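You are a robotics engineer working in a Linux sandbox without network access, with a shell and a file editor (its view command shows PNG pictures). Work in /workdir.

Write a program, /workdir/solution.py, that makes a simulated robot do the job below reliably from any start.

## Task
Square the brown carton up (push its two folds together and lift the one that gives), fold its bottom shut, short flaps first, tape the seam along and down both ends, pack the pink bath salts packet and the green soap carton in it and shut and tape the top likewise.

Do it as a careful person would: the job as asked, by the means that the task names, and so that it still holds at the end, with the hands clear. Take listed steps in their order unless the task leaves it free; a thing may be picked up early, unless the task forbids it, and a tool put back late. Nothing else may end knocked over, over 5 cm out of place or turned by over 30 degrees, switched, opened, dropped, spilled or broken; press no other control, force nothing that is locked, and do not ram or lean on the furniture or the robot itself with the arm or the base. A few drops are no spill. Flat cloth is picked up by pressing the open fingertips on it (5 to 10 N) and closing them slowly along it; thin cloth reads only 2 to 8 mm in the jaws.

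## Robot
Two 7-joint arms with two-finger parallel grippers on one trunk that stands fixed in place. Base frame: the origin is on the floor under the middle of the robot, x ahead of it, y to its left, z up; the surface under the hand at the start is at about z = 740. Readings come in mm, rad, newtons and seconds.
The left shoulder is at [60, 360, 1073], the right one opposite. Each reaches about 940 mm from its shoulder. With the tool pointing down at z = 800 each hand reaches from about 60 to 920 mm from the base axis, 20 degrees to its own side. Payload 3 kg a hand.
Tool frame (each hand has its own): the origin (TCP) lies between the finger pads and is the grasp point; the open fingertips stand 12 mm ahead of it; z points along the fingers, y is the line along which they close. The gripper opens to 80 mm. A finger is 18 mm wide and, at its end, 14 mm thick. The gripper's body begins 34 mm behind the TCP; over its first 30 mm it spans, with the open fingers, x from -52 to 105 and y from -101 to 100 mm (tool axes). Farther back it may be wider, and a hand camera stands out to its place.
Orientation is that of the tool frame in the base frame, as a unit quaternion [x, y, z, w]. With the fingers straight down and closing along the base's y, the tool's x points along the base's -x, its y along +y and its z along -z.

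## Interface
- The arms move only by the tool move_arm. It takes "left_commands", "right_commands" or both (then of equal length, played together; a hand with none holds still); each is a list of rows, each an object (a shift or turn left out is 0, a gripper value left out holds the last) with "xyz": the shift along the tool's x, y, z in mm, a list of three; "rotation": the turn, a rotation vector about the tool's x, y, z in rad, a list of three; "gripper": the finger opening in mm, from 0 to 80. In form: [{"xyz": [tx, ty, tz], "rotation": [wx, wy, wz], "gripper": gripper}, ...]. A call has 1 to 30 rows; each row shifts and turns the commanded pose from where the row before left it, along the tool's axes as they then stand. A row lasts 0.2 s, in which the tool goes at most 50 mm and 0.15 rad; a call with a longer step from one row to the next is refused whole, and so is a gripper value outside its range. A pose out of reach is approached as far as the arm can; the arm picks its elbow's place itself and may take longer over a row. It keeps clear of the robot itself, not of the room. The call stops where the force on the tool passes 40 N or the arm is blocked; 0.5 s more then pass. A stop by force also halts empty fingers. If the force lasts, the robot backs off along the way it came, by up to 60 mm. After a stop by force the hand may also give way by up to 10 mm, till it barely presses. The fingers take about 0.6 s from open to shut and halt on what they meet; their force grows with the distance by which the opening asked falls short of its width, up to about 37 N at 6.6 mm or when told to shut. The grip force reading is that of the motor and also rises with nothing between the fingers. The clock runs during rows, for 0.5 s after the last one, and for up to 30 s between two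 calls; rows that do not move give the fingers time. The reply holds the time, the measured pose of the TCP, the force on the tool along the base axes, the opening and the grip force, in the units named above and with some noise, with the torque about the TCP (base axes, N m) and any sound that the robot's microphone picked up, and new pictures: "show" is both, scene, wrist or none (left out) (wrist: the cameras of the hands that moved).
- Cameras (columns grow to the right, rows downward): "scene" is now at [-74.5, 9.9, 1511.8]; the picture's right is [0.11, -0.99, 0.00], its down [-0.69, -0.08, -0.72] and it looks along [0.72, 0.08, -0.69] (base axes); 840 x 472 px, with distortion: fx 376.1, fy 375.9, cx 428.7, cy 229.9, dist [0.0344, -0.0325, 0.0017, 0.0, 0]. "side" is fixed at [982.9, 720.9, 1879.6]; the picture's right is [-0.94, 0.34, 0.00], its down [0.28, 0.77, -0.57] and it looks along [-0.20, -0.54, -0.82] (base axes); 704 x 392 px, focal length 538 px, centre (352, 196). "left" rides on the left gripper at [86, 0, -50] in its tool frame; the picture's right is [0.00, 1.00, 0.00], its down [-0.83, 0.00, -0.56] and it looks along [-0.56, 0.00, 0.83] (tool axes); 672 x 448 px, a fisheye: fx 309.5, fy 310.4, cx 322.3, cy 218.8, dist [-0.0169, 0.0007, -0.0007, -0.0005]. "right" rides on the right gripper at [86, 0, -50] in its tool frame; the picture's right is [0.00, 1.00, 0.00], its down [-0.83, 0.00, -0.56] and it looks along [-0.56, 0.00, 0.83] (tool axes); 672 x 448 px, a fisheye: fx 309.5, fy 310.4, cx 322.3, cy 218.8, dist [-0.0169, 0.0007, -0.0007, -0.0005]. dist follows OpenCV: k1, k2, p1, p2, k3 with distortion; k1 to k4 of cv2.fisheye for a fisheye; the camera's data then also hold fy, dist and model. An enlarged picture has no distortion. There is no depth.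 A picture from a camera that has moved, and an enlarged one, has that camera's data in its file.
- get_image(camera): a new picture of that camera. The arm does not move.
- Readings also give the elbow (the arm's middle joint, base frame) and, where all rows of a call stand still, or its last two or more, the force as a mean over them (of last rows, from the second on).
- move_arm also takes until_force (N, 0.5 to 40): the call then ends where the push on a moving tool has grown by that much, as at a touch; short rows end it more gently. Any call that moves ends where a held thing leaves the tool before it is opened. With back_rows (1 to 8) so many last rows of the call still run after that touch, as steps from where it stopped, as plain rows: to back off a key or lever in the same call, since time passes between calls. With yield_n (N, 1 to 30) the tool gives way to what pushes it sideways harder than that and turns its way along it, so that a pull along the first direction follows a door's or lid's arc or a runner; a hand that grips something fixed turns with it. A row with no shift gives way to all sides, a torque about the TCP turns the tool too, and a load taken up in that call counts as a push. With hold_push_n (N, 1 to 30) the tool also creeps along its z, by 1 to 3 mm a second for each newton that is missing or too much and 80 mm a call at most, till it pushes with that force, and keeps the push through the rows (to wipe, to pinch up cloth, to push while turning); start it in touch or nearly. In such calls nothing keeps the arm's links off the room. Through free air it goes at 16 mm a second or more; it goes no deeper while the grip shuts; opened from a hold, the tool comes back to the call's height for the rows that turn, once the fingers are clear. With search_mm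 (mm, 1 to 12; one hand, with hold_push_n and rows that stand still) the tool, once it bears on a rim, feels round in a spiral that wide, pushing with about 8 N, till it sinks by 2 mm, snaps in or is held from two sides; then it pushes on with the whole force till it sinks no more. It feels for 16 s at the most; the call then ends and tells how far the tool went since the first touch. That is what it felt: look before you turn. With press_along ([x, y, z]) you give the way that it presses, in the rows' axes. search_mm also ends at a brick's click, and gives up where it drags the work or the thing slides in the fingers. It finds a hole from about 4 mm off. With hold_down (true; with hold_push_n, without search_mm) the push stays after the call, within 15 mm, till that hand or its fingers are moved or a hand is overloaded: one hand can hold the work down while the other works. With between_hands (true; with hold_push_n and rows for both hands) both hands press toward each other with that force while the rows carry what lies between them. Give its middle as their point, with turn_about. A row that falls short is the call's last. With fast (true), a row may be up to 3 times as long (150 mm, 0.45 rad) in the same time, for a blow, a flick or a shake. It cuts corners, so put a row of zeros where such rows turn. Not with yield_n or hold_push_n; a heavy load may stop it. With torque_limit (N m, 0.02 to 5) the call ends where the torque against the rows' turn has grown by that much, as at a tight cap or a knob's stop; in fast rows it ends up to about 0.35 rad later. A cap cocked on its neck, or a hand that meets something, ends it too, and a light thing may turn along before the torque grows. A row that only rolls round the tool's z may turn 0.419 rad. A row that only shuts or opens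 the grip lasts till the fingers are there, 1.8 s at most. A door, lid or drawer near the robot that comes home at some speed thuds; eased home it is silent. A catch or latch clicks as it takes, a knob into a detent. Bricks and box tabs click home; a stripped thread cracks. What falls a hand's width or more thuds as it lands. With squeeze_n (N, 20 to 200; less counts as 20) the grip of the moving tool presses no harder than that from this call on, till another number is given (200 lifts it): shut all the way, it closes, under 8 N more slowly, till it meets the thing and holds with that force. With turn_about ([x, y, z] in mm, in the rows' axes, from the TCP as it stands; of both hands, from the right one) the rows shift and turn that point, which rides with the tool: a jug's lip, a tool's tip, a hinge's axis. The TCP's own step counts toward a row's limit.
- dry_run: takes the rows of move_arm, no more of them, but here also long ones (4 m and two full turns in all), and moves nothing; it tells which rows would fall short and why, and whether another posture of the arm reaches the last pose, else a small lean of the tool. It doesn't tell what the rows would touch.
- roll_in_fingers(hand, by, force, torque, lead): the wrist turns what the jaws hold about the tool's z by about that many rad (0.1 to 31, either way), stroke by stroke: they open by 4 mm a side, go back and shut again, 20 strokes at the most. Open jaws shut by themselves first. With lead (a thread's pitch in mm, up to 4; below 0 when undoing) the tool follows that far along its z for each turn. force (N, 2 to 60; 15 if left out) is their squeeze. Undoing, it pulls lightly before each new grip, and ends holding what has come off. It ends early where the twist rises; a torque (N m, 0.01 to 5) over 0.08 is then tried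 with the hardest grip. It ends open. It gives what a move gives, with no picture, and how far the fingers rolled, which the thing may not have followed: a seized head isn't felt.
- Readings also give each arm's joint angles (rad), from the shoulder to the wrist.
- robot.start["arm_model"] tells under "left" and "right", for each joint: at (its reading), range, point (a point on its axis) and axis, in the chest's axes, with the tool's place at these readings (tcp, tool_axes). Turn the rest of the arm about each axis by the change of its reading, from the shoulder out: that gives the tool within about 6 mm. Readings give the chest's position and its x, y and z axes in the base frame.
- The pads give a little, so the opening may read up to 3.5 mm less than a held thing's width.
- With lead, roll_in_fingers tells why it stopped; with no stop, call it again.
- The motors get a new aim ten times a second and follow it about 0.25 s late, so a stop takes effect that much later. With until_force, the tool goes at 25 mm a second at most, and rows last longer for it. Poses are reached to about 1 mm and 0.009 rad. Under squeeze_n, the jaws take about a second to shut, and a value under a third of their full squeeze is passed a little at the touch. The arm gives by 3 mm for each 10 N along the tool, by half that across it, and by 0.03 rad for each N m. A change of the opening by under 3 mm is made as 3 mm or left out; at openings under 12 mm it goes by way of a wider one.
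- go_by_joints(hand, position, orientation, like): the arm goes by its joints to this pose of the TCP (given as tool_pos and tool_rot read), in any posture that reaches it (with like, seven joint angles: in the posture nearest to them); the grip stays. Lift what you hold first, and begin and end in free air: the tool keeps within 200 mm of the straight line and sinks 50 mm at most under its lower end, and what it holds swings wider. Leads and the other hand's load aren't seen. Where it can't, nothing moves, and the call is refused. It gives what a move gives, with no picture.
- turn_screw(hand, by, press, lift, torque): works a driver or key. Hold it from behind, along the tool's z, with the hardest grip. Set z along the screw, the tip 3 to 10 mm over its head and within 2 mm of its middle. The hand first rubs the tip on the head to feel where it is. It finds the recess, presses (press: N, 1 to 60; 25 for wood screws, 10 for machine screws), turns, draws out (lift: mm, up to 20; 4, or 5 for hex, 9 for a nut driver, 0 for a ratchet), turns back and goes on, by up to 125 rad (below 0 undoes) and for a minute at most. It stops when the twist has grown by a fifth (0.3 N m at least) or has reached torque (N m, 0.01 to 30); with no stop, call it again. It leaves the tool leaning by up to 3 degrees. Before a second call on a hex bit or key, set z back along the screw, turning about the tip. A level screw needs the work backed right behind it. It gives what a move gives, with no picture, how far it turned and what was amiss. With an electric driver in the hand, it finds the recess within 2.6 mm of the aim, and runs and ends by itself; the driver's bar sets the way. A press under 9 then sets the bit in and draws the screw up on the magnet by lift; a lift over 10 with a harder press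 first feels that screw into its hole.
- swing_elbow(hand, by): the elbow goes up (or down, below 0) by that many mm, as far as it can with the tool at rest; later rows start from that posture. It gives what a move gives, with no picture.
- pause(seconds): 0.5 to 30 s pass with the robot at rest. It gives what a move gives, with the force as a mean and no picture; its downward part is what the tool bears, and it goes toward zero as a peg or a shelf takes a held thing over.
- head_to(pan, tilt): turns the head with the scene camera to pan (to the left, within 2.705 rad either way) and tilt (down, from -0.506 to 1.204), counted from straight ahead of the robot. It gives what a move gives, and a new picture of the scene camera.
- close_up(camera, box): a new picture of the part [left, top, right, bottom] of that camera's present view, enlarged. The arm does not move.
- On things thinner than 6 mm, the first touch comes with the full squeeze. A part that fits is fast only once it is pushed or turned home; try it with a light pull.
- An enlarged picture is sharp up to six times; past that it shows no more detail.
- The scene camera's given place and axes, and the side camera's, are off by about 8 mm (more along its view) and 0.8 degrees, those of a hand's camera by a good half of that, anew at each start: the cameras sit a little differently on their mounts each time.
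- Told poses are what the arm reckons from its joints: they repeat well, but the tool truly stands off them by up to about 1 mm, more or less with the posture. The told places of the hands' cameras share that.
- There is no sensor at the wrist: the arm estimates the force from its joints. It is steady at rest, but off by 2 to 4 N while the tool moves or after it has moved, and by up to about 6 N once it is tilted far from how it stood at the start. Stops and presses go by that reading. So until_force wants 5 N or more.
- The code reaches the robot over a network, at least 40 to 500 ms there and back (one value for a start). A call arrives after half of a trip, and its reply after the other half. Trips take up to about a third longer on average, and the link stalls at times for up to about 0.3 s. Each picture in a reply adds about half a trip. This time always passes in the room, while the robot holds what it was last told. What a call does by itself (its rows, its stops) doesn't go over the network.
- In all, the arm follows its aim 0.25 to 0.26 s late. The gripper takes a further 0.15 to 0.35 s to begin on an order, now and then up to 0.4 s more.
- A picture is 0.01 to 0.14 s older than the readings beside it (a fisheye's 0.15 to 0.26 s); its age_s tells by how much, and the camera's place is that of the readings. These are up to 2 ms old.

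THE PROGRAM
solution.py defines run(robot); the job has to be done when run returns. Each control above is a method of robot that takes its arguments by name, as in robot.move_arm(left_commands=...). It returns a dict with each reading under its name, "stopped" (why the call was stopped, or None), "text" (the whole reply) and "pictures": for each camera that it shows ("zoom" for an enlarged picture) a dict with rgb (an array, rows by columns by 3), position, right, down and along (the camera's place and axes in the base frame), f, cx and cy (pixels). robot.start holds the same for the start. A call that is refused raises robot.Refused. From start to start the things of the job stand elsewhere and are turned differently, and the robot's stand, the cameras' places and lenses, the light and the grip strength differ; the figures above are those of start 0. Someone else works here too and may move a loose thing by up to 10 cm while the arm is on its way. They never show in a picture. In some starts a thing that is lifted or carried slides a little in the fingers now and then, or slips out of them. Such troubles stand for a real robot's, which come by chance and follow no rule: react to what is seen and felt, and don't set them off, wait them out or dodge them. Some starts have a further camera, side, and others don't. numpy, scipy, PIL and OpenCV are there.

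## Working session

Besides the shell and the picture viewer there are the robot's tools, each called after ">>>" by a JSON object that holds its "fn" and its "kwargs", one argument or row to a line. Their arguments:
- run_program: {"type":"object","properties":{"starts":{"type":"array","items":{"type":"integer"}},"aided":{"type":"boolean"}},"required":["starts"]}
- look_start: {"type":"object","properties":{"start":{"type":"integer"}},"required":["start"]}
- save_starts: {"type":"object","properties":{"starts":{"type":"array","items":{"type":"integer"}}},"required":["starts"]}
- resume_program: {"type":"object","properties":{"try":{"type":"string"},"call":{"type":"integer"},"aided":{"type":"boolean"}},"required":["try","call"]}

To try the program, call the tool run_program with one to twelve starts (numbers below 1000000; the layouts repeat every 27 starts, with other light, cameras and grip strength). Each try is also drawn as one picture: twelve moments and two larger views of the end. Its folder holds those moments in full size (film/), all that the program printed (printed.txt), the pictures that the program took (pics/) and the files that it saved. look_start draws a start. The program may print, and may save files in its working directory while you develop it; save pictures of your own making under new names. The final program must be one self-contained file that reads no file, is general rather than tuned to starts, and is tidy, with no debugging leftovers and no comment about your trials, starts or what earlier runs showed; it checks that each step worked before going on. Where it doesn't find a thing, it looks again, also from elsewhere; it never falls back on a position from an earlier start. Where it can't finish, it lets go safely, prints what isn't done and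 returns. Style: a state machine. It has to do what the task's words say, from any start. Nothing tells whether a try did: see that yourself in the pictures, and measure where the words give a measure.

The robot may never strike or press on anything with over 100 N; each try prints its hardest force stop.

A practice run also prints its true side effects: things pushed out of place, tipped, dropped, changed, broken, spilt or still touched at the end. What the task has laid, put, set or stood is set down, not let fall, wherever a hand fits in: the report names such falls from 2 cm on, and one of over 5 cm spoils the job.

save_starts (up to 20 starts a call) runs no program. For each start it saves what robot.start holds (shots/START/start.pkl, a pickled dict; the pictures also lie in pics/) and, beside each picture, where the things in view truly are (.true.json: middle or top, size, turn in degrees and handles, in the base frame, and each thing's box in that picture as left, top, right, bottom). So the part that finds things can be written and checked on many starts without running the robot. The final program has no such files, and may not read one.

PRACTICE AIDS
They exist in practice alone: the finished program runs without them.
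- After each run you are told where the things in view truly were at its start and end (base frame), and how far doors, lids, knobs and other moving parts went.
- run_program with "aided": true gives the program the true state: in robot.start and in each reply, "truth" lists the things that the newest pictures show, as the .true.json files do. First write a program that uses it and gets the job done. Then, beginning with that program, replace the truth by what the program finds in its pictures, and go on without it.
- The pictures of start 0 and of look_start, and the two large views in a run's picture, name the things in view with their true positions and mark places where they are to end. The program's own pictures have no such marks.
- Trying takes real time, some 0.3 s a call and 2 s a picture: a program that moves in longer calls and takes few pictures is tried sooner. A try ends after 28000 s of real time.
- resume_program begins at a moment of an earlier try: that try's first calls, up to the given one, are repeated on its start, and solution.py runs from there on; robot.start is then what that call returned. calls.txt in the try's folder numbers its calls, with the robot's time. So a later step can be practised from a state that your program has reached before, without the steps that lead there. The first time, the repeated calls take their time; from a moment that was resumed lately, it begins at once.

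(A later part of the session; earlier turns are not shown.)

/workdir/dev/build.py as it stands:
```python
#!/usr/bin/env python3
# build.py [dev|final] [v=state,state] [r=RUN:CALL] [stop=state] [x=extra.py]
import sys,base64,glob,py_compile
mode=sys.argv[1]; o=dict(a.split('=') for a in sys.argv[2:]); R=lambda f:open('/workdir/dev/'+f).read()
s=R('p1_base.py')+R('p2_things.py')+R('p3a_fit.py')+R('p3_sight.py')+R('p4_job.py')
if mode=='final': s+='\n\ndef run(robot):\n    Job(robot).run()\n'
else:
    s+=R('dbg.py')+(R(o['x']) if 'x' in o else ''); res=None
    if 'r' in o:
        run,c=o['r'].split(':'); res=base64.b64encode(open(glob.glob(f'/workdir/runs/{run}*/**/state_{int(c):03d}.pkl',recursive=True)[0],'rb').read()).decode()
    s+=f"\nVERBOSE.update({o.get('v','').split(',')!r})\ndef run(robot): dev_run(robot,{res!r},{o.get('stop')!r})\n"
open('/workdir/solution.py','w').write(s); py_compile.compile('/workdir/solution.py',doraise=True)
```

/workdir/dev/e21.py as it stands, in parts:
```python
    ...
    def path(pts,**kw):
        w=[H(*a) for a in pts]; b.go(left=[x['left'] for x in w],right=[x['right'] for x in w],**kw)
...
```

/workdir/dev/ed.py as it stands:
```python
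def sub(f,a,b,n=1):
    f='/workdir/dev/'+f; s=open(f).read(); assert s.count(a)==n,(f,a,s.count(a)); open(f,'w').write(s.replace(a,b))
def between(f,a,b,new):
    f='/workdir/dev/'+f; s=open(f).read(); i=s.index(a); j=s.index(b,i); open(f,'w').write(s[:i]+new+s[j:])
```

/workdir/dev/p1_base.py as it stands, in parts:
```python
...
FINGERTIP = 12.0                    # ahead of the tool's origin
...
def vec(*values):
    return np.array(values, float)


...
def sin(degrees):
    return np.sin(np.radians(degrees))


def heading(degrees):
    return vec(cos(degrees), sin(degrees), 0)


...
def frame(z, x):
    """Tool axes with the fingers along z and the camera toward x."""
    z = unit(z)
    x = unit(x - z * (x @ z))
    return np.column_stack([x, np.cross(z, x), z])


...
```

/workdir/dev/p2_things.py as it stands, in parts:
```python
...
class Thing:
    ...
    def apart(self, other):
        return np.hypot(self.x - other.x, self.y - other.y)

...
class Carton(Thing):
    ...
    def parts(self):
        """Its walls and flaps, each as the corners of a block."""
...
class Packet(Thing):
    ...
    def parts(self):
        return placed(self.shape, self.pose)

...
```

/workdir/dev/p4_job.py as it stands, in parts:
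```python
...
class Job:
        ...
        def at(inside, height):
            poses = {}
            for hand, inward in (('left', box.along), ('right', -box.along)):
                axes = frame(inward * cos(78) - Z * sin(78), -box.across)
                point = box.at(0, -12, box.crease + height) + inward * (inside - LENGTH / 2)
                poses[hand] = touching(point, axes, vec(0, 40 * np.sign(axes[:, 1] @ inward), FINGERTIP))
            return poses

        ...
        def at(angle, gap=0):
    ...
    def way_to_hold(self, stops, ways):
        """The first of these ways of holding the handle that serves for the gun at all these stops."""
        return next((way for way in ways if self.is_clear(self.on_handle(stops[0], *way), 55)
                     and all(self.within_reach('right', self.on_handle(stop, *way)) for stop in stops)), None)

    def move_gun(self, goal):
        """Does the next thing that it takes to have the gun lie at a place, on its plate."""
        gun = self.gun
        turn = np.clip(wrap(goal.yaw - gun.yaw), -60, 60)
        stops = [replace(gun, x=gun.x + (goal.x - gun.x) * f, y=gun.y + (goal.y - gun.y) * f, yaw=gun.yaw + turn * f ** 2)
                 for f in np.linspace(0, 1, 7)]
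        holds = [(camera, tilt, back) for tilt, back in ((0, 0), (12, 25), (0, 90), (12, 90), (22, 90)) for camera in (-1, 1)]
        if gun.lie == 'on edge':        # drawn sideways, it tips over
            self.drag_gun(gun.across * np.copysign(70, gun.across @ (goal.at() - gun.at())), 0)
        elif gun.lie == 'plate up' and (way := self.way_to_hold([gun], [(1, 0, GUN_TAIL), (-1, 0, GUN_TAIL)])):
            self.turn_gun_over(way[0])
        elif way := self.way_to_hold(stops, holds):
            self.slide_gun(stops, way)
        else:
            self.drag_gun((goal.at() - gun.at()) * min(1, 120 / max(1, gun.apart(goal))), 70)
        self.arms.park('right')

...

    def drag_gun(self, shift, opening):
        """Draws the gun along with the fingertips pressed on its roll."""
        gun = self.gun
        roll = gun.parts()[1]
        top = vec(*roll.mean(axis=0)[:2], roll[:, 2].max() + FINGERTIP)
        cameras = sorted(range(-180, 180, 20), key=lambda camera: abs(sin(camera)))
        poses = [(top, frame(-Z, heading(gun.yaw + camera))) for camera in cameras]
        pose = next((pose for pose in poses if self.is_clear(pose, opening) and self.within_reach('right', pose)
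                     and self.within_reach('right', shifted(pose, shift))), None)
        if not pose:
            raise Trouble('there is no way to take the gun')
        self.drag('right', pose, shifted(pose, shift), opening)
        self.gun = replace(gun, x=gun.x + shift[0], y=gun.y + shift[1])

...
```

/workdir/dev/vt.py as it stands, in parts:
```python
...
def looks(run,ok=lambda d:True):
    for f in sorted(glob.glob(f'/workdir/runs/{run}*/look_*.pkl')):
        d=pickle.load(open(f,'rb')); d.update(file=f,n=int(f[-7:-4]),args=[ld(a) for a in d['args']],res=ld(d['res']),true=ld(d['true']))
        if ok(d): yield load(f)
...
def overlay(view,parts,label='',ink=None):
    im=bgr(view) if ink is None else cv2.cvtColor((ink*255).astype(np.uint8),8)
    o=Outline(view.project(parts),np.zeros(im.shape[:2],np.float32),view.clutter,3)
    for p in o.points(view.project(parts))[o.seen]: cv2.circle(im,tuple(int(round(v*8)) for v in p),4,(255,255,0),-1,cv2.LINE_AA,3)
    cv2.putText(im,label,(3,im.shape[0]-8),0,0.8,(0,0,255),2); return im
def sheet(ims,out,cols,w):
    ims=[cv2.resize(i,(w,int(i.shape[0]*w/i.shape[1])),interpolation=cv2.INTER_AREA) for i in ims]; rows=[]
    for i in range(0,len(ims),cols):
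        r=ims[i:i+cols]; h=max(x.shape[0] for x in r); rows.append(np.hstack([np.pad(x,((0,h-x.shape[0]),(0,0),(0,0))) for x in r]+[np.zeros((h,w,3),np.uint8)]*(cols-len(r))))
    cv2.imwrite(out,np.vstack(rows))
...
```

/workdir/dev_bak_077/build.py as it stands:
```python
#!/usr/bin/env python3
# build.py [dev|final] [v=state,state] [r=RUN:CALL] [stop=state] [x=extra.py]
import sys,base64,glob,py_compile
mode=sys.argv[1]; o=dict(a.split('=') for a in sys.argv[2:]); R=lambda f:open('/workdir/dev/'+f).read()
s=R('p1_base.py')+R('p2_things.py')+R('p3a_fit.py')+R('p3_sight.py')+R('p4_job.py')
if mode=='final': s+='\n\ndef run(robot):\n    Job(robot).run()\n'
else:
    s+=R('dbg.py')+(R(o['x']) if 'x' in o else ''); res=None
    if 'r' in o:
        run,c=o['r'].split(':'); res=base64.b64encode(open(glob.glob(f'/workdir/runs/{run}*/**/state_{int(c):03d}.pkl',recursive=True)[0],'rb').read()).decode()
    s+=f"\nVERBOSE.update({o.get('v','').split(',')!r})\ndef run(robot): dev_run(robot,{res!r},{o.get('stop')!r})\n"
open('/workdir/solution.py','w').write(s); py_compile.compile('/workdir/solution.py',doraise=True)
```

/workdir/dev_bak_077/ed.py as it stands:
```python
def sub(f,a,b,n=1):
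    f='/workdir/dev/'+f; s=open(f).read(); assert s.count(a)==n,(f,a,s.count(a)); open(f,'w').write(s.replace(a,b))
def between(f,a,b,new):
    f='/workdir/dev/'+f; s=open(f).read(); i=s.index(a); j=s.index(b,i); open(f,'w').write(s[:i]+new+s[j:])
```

```bash
cd /workdir/runs; head -c 1500 086_start78/log.txt; ls 086_start78/film; cd ../dev; cat > /tmp/v.py <<'EOF'
from vt import *
ds=[d for d in looks('086',lambda d:d['kind']=='find' and d['args'][0]=='gun')][:2]
ims=[overlay(d['views'][-1],d['res'].parts(),str(d['n'])) for d in ds]
print([d['res'] for d in ds])
sheet(ims,'/tmp/o.png',2,600)
EOF
PYTHONPATH=. python3 /tmp/v.py
```

```text
check_tape #160 t297
   #162 find carton 672,-89 y-12.0 down c87 L45,42 S85,85 q0.92  | d 5.1,-1.9,0.0 c90 L-99,-99 S-99,-99
   #166 find gun 723,-271 y95.3 on edge 228 q0.79 views3 
fold_long #166 t297
   #168 find carton 672,-89 y-12.0 down c87 L45,42 S85,85 q0.92  | d 5.1,-2.0,-0.0 c90 L-99,-99 S-99,-99
   #177 find carton 657,-113 y-19.0 down c87 L45,40 S85,83 q0.86  | d 4.2,-2.3,0.0 c90 L-99,-99 S-99,-99
   #186 find carton 658,-111 y-18.4 down c87 L45,45 S85,83 q0.91  | d 4.5,-2.6,0.6 c90 L-99,-99 S-99,-99
take_gun #186 t348
   #188 find gun 715,-314 y76.9 on edge 229 q0.83  
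take_gun #195 t365
   #197 find gun 782,-327 y77.5 on edge 228 q0.89  
take_gun #204 t383
   #206 find gun 803,-240 y78.8 on edge 158 q0.80  
   rejoint right
take_gun #214 t405
   #216 find gun 741,-227 y76.2 on edge 159 q0.89  
take_gun #223 t422
   #225 find gun 808,-243 y76.4 on edge 158 q0.82  
TROUBLE there is no way to take the gun #225 ['take_gun:1412', 'move_gun:1362', 'drag_gun:1387']
recover #225 t422
   #227 find carton 631,-106 y-16.8 down c87 L36,45 S85,83 q0.89  | d 5.0,-1.9,0.2 c90 L-99,-99 S-99,-99
check_tape #227 t422
   #229 find carton 632,-107 y-16.8 down c87 L35,45 S85,83 q0.88  | d 5.1,-2.0,0.2 c90 L-99,-99 S-99,-99
   #231 find gun 808,-243 y76.3 on edge 158 q0.83  
fold_long #231 t422
   #233 find carton 632,-107 y-16.8 down c87 L35,45 S85,84 q0.88  | d 5.1,-1.9,0.2 c90 L-99,-99 S-99,-99
   #242 find carton 654,-107 y-19.4 down c88 L37,46 S85,84 q0.86  | d 3.1,-2.3,0.6 c90 00_228s.png
01_385s.png
02_478s.png
03_497s.png
04_510s.png
05_518s.png
06_529s.png
07_535s.png
08_540s.png
09_545s.png
10_550s.png
11_554s.pngTraceback (most recent call last):
  File "/tmp/v.py", line 1, in <module>
    from vt import *
  File "/workdir/dev/vt.py", line 2, in <module>
    import pickle,glob,json,numpy as np,cv2,os,zlib
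ModuleNotFoundError: No module named 'cv2'
```

View /tmp/o.png

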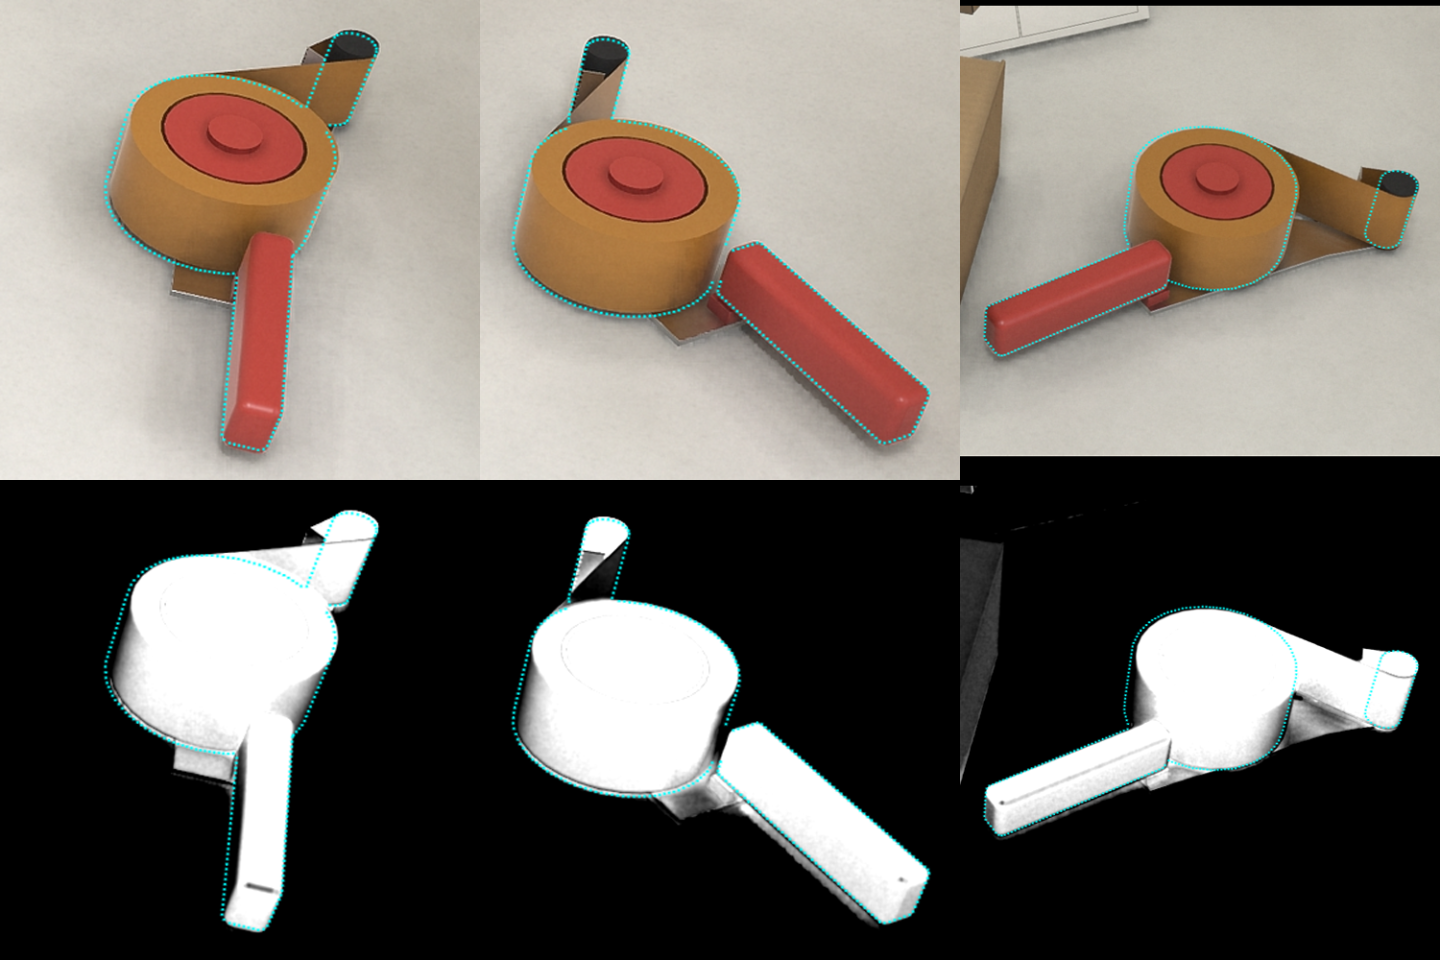

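```bash
cd /workdir/dev; cat > v_tmp.py <<'EOF'
from vt import *
ds=[d for d in looks('086',lambda d:d['kind']=='find' and d['args'][0]=='gun')][:6]
ims=[overlay(d['views'][-1],d['res'].parts(),str(d['n'])) for d in ds]
sheet(ims,'/tmp/o2.png',3,440)
EOF
python3 v_tmp.py
```

```text
(no output)
```

View /tmp/o2.png

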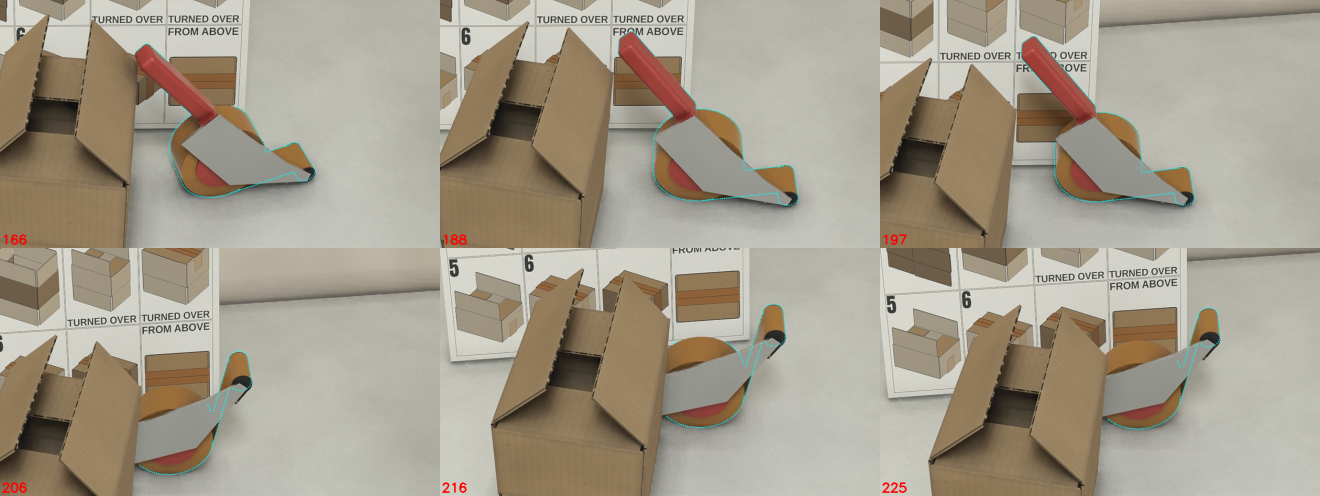

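```bash
cd /workdir/dev; cat > /tmp/e.py <<'EOF'
import sys; sys.path.append('/workdir/dev')
from ed import *
f='p4_job.py'
sub(f,"""        if gun.lie == 'on edge':        # drawn sideways, it tips over
            self.drag_gun(gun.across * np.copysign(70, gun.across @ (goal.at() - gun.at())), 0)
""","""        if gun.lie == 'on edge' and gun.apart(goal) < 100:      # drawn sideways by the roll's rim, it tips over
            self.drag_gun(gun.across * 70, aside=18)
""")
sub(f,"""        elif way := self.way_to_hold(stops, holds):""","""        elif gun.lie != 'on edge' and (way := self.way_to_hold(stops, holds)):""")
sub(f,"""min(1, 120 / max(1, gun.apart(goal))), 70)""","""min(1, 120 / max(1, gun.apart(goal))))""")
sub(f,"""    def drag_gun(self, shift, opening):
        \"\"\"Draws the gun along with the fingertips pressed on its roll.\"\"\"
        gun = self.gun
        roll = gun.parts()[1]
        top = vec(*roll.mean(axis=0)[:2], roll[:, 2].max() + FINGERTIP)
        cameras = sorted(range(-180, 180, 20), key=lambda camera: abs(sin(camera)))
        poses = [(top, frame(-Z, heading(gun.yaw + camera))) for camera in cameras]
""","""    def drag_gun(self, shift, aside=0):
        \"\"\"Draws the gun along with the fingertips pressed on its roll, the camera away from its highest part.\"\"\"
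        gun, opening = self.gun, 0 if self.gun.lie == 'on edge' else 70
        roll, highest = gun.parts()[1], max(np.vstack(gun.parts()), key=lambda point: point[2])
        top = vec(*roll.mean(axis=0)[:2], roll[:, 2].max() + FINGERTIP) + gun.across * aside
        away = gun.yaw + 180 * ((highest - top) @ gun.along > 0)
        poses = [(top, frame(-Z, heading(away + turn))) for turn in sorted(range(-180, 180, 20), key=abs)]
""")
EOF
python3 /tmp/e.py && ./build.py dev r=085_start78:158 stop=tape_seam
```

```text
(no output)
```

>>> {"fn": "resume_program", "kwargs": {
  "try": "085_start78",
  "call": 158,
  "aided": true
}}

```text
start 78: the program ran to its end; ended at 717 s after 304 calls; force stops 4, the hardest at 40 N; side effects: none; picture: runs/087_start78/film.png
truly, at the start (base frame, mm): brown carton middle [652.0, -198.0, 742.0], turned -76.0 degrees; pink bath salts packet middle [656.0, 150.0, 761.0], turned -25.0 degrees; brown carton inside top [609.0, -208.0, 818.0], turned -76.0 degrees; green soap carton middle [696.0, -9.0, 756.0], turned -17.0 degrees; brown carton front bottom flap middle [566.0, -219.0, 742.0], turned to 0.0 degrees (shut 90.0, open 0.0); brown carton left bottom flap middle [563.0, -188.0, 748.0], turned to 0.0 degrees (shut 90.0, open 0.0); brown carton back bottom flap middle [601.0, -364.0, 751.0], turned to 0.0 degrees (shut 90.0, open 0.0); brown carton left wall middle [645.0, -168.0, 748.0], turned to 2.0 degrees (shut 90.0, open 0.0); brown carton back wall middle [688.0, -343.0, 751.0], turned to 178.0 degrees (shut 90.0, open 0.0); brown carton left top flap middle [728.0, -148.0, 748.0], turned to 0.0 degrees (shut 90.0, open 0.0); brown carton front top flap middle [739.0, -177.0,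 742.0], turned to 0.0 degrees (shut 90.0, open 0.0); brown carton back top flap middle [774.0, -323.0, 751.0], turned to 0.0 degrees (shut 90.0, open 0.0); red tape gun middle [736.0, -569.0, 769.0], turned 25.0 degrees
truly, at the end (base frame, mm): brown carton middle [627.0, -182.0, 866.0], turned -19.0 degrees; pink bath salts packet middle [687.0, 209.0, 761.0], turned -1.0 degrees; brown carton inside top [652.0, -109.0, 911.0], turned -19.0 degrees; green soap carton middle [542.0, 209.0, 756.0], turned 0.0 degrees
truly, parts that move: brown carton front bottom flap turns from 90 (shut) to 0 (open) degrees: 0 at the start, 0 to 80.7 on the way, 44.3 at the end; brown carton left bottom flap turns from 90 (shut) to 0 (open) degrees: 0 at the start, 0 to 91.7 on the way, 91.6 at the end; brown carton back bottom flap turns from 90 (shut) to 0 (open) degrees: 0 at the start, 0 to 86.8 on the way, 46.4 at the end; brown carton left wall turns from 90 (shut) to 0 (open) degrees: 2 at the start, 2 to 87.6 on the way, 87.4 at the end; brown carton back wall turns from 90 (shut) to 0 (open) degrees: 178 at the start, 92.4 to 178 on the way, 92.6 at the end; brown carton left top flap turns from 90 (shut) to 0 (open) degrees: 0 at the start, 0 to 0 on the way, 0 at the end; brown carton front top flap turns from 90 (shut) to 0 (open) degrees: 0 at the start, -5 to 2.2 on the way, -0.2 at the end; brown carton back top flap turns from 90 (shut) to 0 (open) degrees: 0 at the start, -2 to 7.2 on the way, 2 at the end
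 line, as far along as the tool got
take_gun: the arm was stopped: stopped in row 2 (right hand): the force on the tool changed by as much as was asked; the commanded pose now lies on the row's line, as far along as the tool got
take_gun: the arm was stopped: stopped in row 3 (right hand): the force on the tool changed by as much as was asked; the commanded pose now lies on the row's line, as far along as the tool got
take_gun: the arm was stopped: stopped in row 2 (right hand): the force on the tool changed by as much as was asked; the commanded pose now lies on the row's line, as far along as the tool got
take_gun: the arm was stopped: stopped in row 2 (right hand): the force on the tool changed by as much as was asked; the commanded pose now lies on the row's line, as far along as the tool got
take_gun: the arm was stopped: stopped in row 2 (right hand): the force on the tool changed by as much as was asked; the commanded pose now lies on the row's line, as far along as the tool got
take_gun: the arm was stopped: stopped in row 3 (right hand): the force on the tool changed by as much as was asked; the commanded pose now lies on the row's line, as far along as the tool got
take_gun: the arm was stopped: stopped in row 4 (right hand): the force on the tool passed its limit at 40 N (the readings are from after the stop); the commanded pose is now the measured one
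take_gun: the arm was stopped: stopped in row 4 (right hand): the force on the tool passed its limit at 40 N (the readings are from after the stop); the commanded pose is now the measured one
take_gun: the arm was stopped: stopped in row 2 (right hand): the force on the tool changed by as much as was asked; the commanded pose now lies on the row's line, as far along as the tool got
take_gun: the arm was stopped: stopped in row 3 (right hand): the force on the tool changed by as much as was asked; the commanded pose now lies on the row's line, as far along as the tool got
take_gun: the arm was stopped: stopped in row 3 (right hand): the force on the tool changed by as much as was asked; the commanded pose now lies on the row's line, as far along as the tool got
letting go: the arm was stopped: stopped in row 4 (right hand): the force on the tool passed its limit at 40 N (the readings are from after the stop); the commanded pose is now the measured one
Not done: shutting and taping the bottom, packing the pink packet, packing the green packet, shutting and taping the top, putting the tape gun back.
```

```bash
cd /workdir/runs; grep -v "find carton" 087_start78/log.txt | cut -c1-190 | head -32; cd ../dev; cat > v_tmp.py <<'EOF'
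from vt import *
import sys
ds=[d for d in looks(sys.argv[1],lambda d:d['kind']=='find' and d['args'][0]=='gun')][:6]
ims=[overlay(d['views'][-1],d['res'].parts(),str(d['n'])) for d in ds]
sheet(ims,'/tmp/o2.png',3,440)
EOF
python3 v_tmp.py 087
```

```text
check_tape #160 t297
   #166 find gun 723,-271 y95.3 on edge 228 q0.80 views3 
fold_long #166 t297
take_gun #186 t352
   #188 find gun 715,-314 y76.7 on edge 229 q0.85  
take_gun #195 t370
   #197 find gun 726,-428 y77.3 on edge 228 q0.88  
take_gun #204 t389
   #206 find gun 736,-541 y78.2 on edge 228 q0.86  | d -1.9,0.9,1.2
   #209 R716,-553,881 F-1,-0,3 o0 stopped in row 3 (right hand): the force on the tool changed by as much as was asked; the comma
TROUBLE the arm was stopped: stopped in row 3 (right hand): the force on the tool changed by as much as was asked; the commanded pose now lies on the row's line, as far along as the tool got
recover #209 t396
check_tape #214 t402
   #218 find gun 736,-541 y78.8 on edge 228 q0.85  | d -1.0,1.0,0.8
take_gun #218 t402
   #220 find gun 736,-541 y78.8 on edge 228 q0.85  | d -1.1,1.0,0.8
   #222 R713,-551,882 F-1,-3,5 o0 stopped in row 4 (right hand): the force on the tool passed its limit at 40 N (the readings are
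TROUBLE the arm was stopped: stopped in row 4 (right hand): the force on the tool passed its limit at 40 N (the readings are from after the stop); the commanded pose is now the measured one 
recover #222 t412
check_tape #227 t419
   #231 find gun 736,-541 y78.7 on edge 228 q0.85  | d -1.6,1.0,0.7
take_gun #231 t419
   #233 find gun 736,-541 y78.7 on edge 228 q0.85  | d -1.6,1.0,0.7
   #236 R716,-552,881 F-1,-2,3 o0 stopped in row 2 (right hand): the force on the tool changed by as much as was asked; the comma
TROUBLE the arm was stopped: stopped in row 2 (right hand): the force on the tool changed by as much as was asked; the commanded pose now lies on the row's line, as far along as the tool got
recover #236 t430
check_tape #241 t436
   #245 find gun 737,-541 y79.1 on edge 228 q0.85  | d -1.4,0.3,1.1
take_gun #245 t436
   #247 find gun 736,-541 y79.1 on edge 228 q0.81  | d -1.6,0.3,1.1
   #250 R715,-554,881 F-0,1,2 o0 stopped in row 2 (right hand): the force on the tool changed by as much as was asked; the comma
TROUBLE the arm was stopped: stopped in row 2 (right hand): the force on the tool changed by as much as was asked; the commanded pose now lies on the row's line, as far along as the tool got
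```

View /tmp/o2.png

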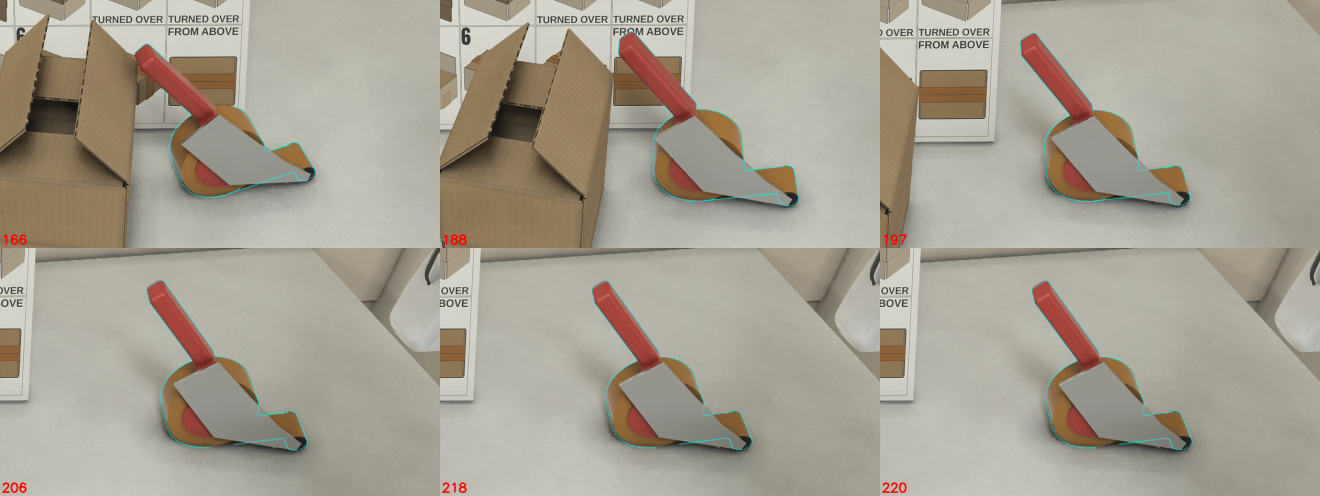

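```bash
cd /workdir/dev; cat > /tmp/e.py <<'EOF'
import sys; sys.path.append('/workdir/dev')
from ed import *
f='p4_job.py'
between(f,"    def drag_gun(","        poses = [(top, frame(-Z, heading(away","""    def drag_gun(self, shift, aside=0):
        \"\"\"Draws the gun along with the fingertips pressed on its roll, keeping away from its highest part.\"\"\"
        gun, (opening, off) = self.gun, (0, 16) if self.gun.lie == 'on edge' else (70, 0)
        roll, highest = gun.parts()[1], max(np.vstack(gun.parts()), key=lambda point: point[2])
        away = gun.yaw + 180 * ((highest - roll.mean(axis=0)) @ gun.along > 0)
        top = vec(*roll.mean(axis=0)[:2], roll[:, 2].max() + FINGERTIP) + heading(away) * off + gun.across * aside
""")
EOF
cat ed.py; python3 /tmp/e.py; grep -n -A16 "def drag_gun" p4_job.py; ./build.py dev r=087_start78:204 stop=tape_seam
```

```text
def sub(f,a,b,n=1):
    f='/workdir/dev/'+f; s=open(f).read(); assert s.count(a)==n,(f,a,s.count(a)); open(f,'w').write(s.replace(a,b))
def between(f,a,b,new):
    f='/workdir/dev/'+f; s=open(f).read(); i=s.index(a); j=s.index(b,i); open(f,'w').write(s[:i]+new+s[j:])
444:    def drag_gun(self, shift, aside=0):
445-        """Draws the gun along with the fingertips pressed on its roll, keeping away from its highest part."""
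446-        gun, (opening, off) = self.gun, (0, 16) if self.gun.lie == 'on edge' else (70, 0)
447-        roll, highest = gun.parts()[1], max(np.vstack(gun.parts()), key=lambda point: point[2])
448-        away = gun.yaw + 180 * ((highest - roll.mean(axis=0)) @ gun.along > 0)
449-        top = vec(*roll.mean(axis=0)[:2], roll[:, 2].max() + FINGERTIP) + heading(away) * off + gun.across * aside
450-        poses = [(top, frame(-Z, heading(away + turn))) for turn in sorted(range(-180, 180, 20), key=abs)]
451-        pose = next((pose for pose in poses if self.is_clear(pose, opening) and self.within_reach('right', pose)
452-                     and self.within_reach('right', shifted(pose, shift))), None)
453-        if not pose:
454-            raise Trouble('there is no way to take the gun')
455-        self.drag('right', pose, shifted(pose, shift), opening)
456-        self.gun = replace(gun, x=gun.x + shift[0], y=gun.y + shift[1])
457-
458-    def turn_gun_over(self, camera):
459-        """Lifts the gun by its tail, so that it hangs, and lays it down on its plate."""
460-        arms, length = self.arms, 290
```

>>> {"fn": "resume_program", "kwargs": {
  "try": "087_start78",
  "call": 204,
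  "aided": true
}}

```text
start 78: the program ran to its end; ended at 451 s after 34 calls; force stops 0; side effects: carton back bottom is still touched; carton front bottom is still touched; tape gun is still touched; picture: runs/088_start78/film.png
truly, at the start (base frame, mm): brown carton middle [652.0, -198.0, 742.0], turned -76.0 degrees; pink bath salts packet middle [656.0, 150.0, 761.0], turned -25.0 degrees; brown carton inside top [609.0, -208.0, 818.0], turned -76.0 degrees; green soap carton middle [696.0, -9.0, 756.0], turned -17.0 degrees; brown carton front bottom flap middle [566.0, -219.0, 742.0], turned to 0.0 degrees (shut 90.0, open 0.0); brown carton left bottom flap middle [563.0, -188.0, 748.0], turned to 0.0 degrees (shut 90.0, open 0.0); brown carton back bottom flap middle [601.0, -364.0, 751.0], turned to 0.0 degrees (shut 90.0, open 0.0); brown carton left wall middle [645.0, -168.0, 748.0], turned to 2.0 degrees (shut 90.0, open 0.0); brown carton back wall middle [688.0, -343.0, 751.0], turned to 178.0 degrees (shut 90.0, open 0.0); brown carton left top flap middle [728.0, -148.0, 748.0], turned to 0.0 degrees (shut 90.0, open 0.0); brown carton front top flap middle [739.0, -177.0, 742.0], turned to 0.0 degrees (shut 90.0, open 0.0); brown carton back top flap middle [774.0, -323.0, 751.0], turned to 0.0 degrees (shut 90.0, open 0.0); red tape gun middle [736.0, -569.0, 769.0], turned 25.0 degrees
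truly, at the end (base frame, mm): brown carton middle [627.0, -182.0, 866.0], turned -19.0 degrees; pink bath salts packet middle [687.0, 209.0, 761.0], turned -1.0 degrees; brown carton inside top [651.0, -110.0, 911.0], turned -19.0 degrees; green soap carton middle [542.0, 209.0, 756.0], turned 0.0 degrees; brown carton front bottom flap middle [639.0, -146.0, 917.0], turned to 90.4 degrees (shut 90.0, open 0.0); brown carton back bottom flap middle [670.0, -75.0, 917.0], turned to 90.4 degrees (shut 90.0, open 0.0); brown carton left bottom flap middle [589.0, -90.0, 912.0], turned to 91.6 degrees (shut 90.0, open 0.0); red tape gun middle [797.0, -159.0, 1072.0], turned 55.0 degrees; brown carton right bottom flap middle [720.0, -131.0, 912.0], turned to 91.6 degrees (shut 90.0, open 0.0); brown carton back wall middle [682.0, -39.0, 866.0], turned to 92.6 degrees (shut 90.0, open 0.0); brown carton left wall middle [553.0, -76.0, 866.0], turned to 87.4 degrees (shut 90.0, open 0.0); brown carton right wall middle [755.0, -145.0, 866.0], turned to 87.4 degrees (shut 90.0, open 0.0); brown carton front top flap middle [627.0, -182.0, 778.0], turned to 0.6 degrees (shut 90.0, open 0.0); brown carton back top flap middle [681.0, -40.0, 778.0], turned to 1.2 degrees (shut 90.0, open 0.0); brown carton left top flap middle [553.0, -76.0, 781.0], turned to 0.0 degrees (shut 90.0, open 0.0); brown carton right top flap middle [755.0, -145.0, 781.0], turned to -0.0 degrees (shut 90.0, open 0.0)
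truly, parts that move: brown carton front bottom flap turns from 90 (shut) to 0 (open) degrees: 0 at the start, 0 to 90.4 on the way, 90.4 at the end; brown carton left bottom flap turns from 90 (shut) to 0 (open) degrees: 0 at the start, 0 to 91.7 on the way, 91.6 at the end; brown carton back bottom flap turns from 90 (shut) to 0 (open) degrees: 0 at the start, 0 to 90.4 on the way, 90.4 at the end; brown carton left wall turns from 90 (shut) to 0 (open) degrees: 2 at the start, 2 to 87.6 on the way, 87.4 at the end; brown carton back wall turns from 90 (shut) to 0 (open) degrees: 178 at the start, 92.4 to 178 on the way, 92.6 at the end; brown carton left top flap turns from 90 (shut) to 0 (open) degrees: 0 at the start, 0 to 0 on the way, 0 at the end; brown carton front top flap turns from 90 (shut) to 0 (open) degrees: 0 at the start, -5 to 2.2 on the way, 0.6 at the end; brown carton back top flap turns from 90 (shut) to 0 (open) degrees: 0 at the start, -2 to 7.2 on the way, 1.2 at the end
The carton is packed, and taped at the bottom and the top.
```

```bash
cd /workdir/dev; rm -rf ../dev_bak_088; cp -r ../dev ../dev_bak_088; ./build.py final; cd ..; python3 - <<'EOF'
import ast,re,collections
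s=open('solution.py').read(); t=ast.parse(s)
names=collections.Counter(re.findall(r'[A-Za-z_]\w*',s))
defs=set()
for n in ast.walk(t):
    if isinstance(n,(ast.FunctionDef,ast.ClassDef)): defs.add(n.name)
    if isinstance(n,ast.Name) and isinstance(n.ctx,ast.Store): defs.add(n.id)
    if isinstance(n,ast.Attribute) and isinstance(n.ctx,ast.Store): defs.add(n.attr)
    if isinstance(n,ast.alias): defs.add(n.asname or n.name)
print([d for d in defs if names[d]<2])
for f in ast.walk(t):
    if isinstance(f,ast.FunctionDef):
        st={n.id for n in ast.walk(f) if isinstance(n,ast.Name) and isinstance(n.ctx,ast.Store)}|{a.arg for a in f.args.args}
        ld={n.id for n in ast.walk(f) if isinstance(n,ast.Name) and isinstance(n.ctx,ast.Load)}
        u=st-ld-{'_','self'}
        if u: print(f.name,u)
print(len(s.split('\n')),max(map(len,s.split('\n'))),sum(len(l)>120 for l in s.split('\n')))
EOF
```

```text
[]
in_hand {'axes', 'place'}
1749 141 41
```

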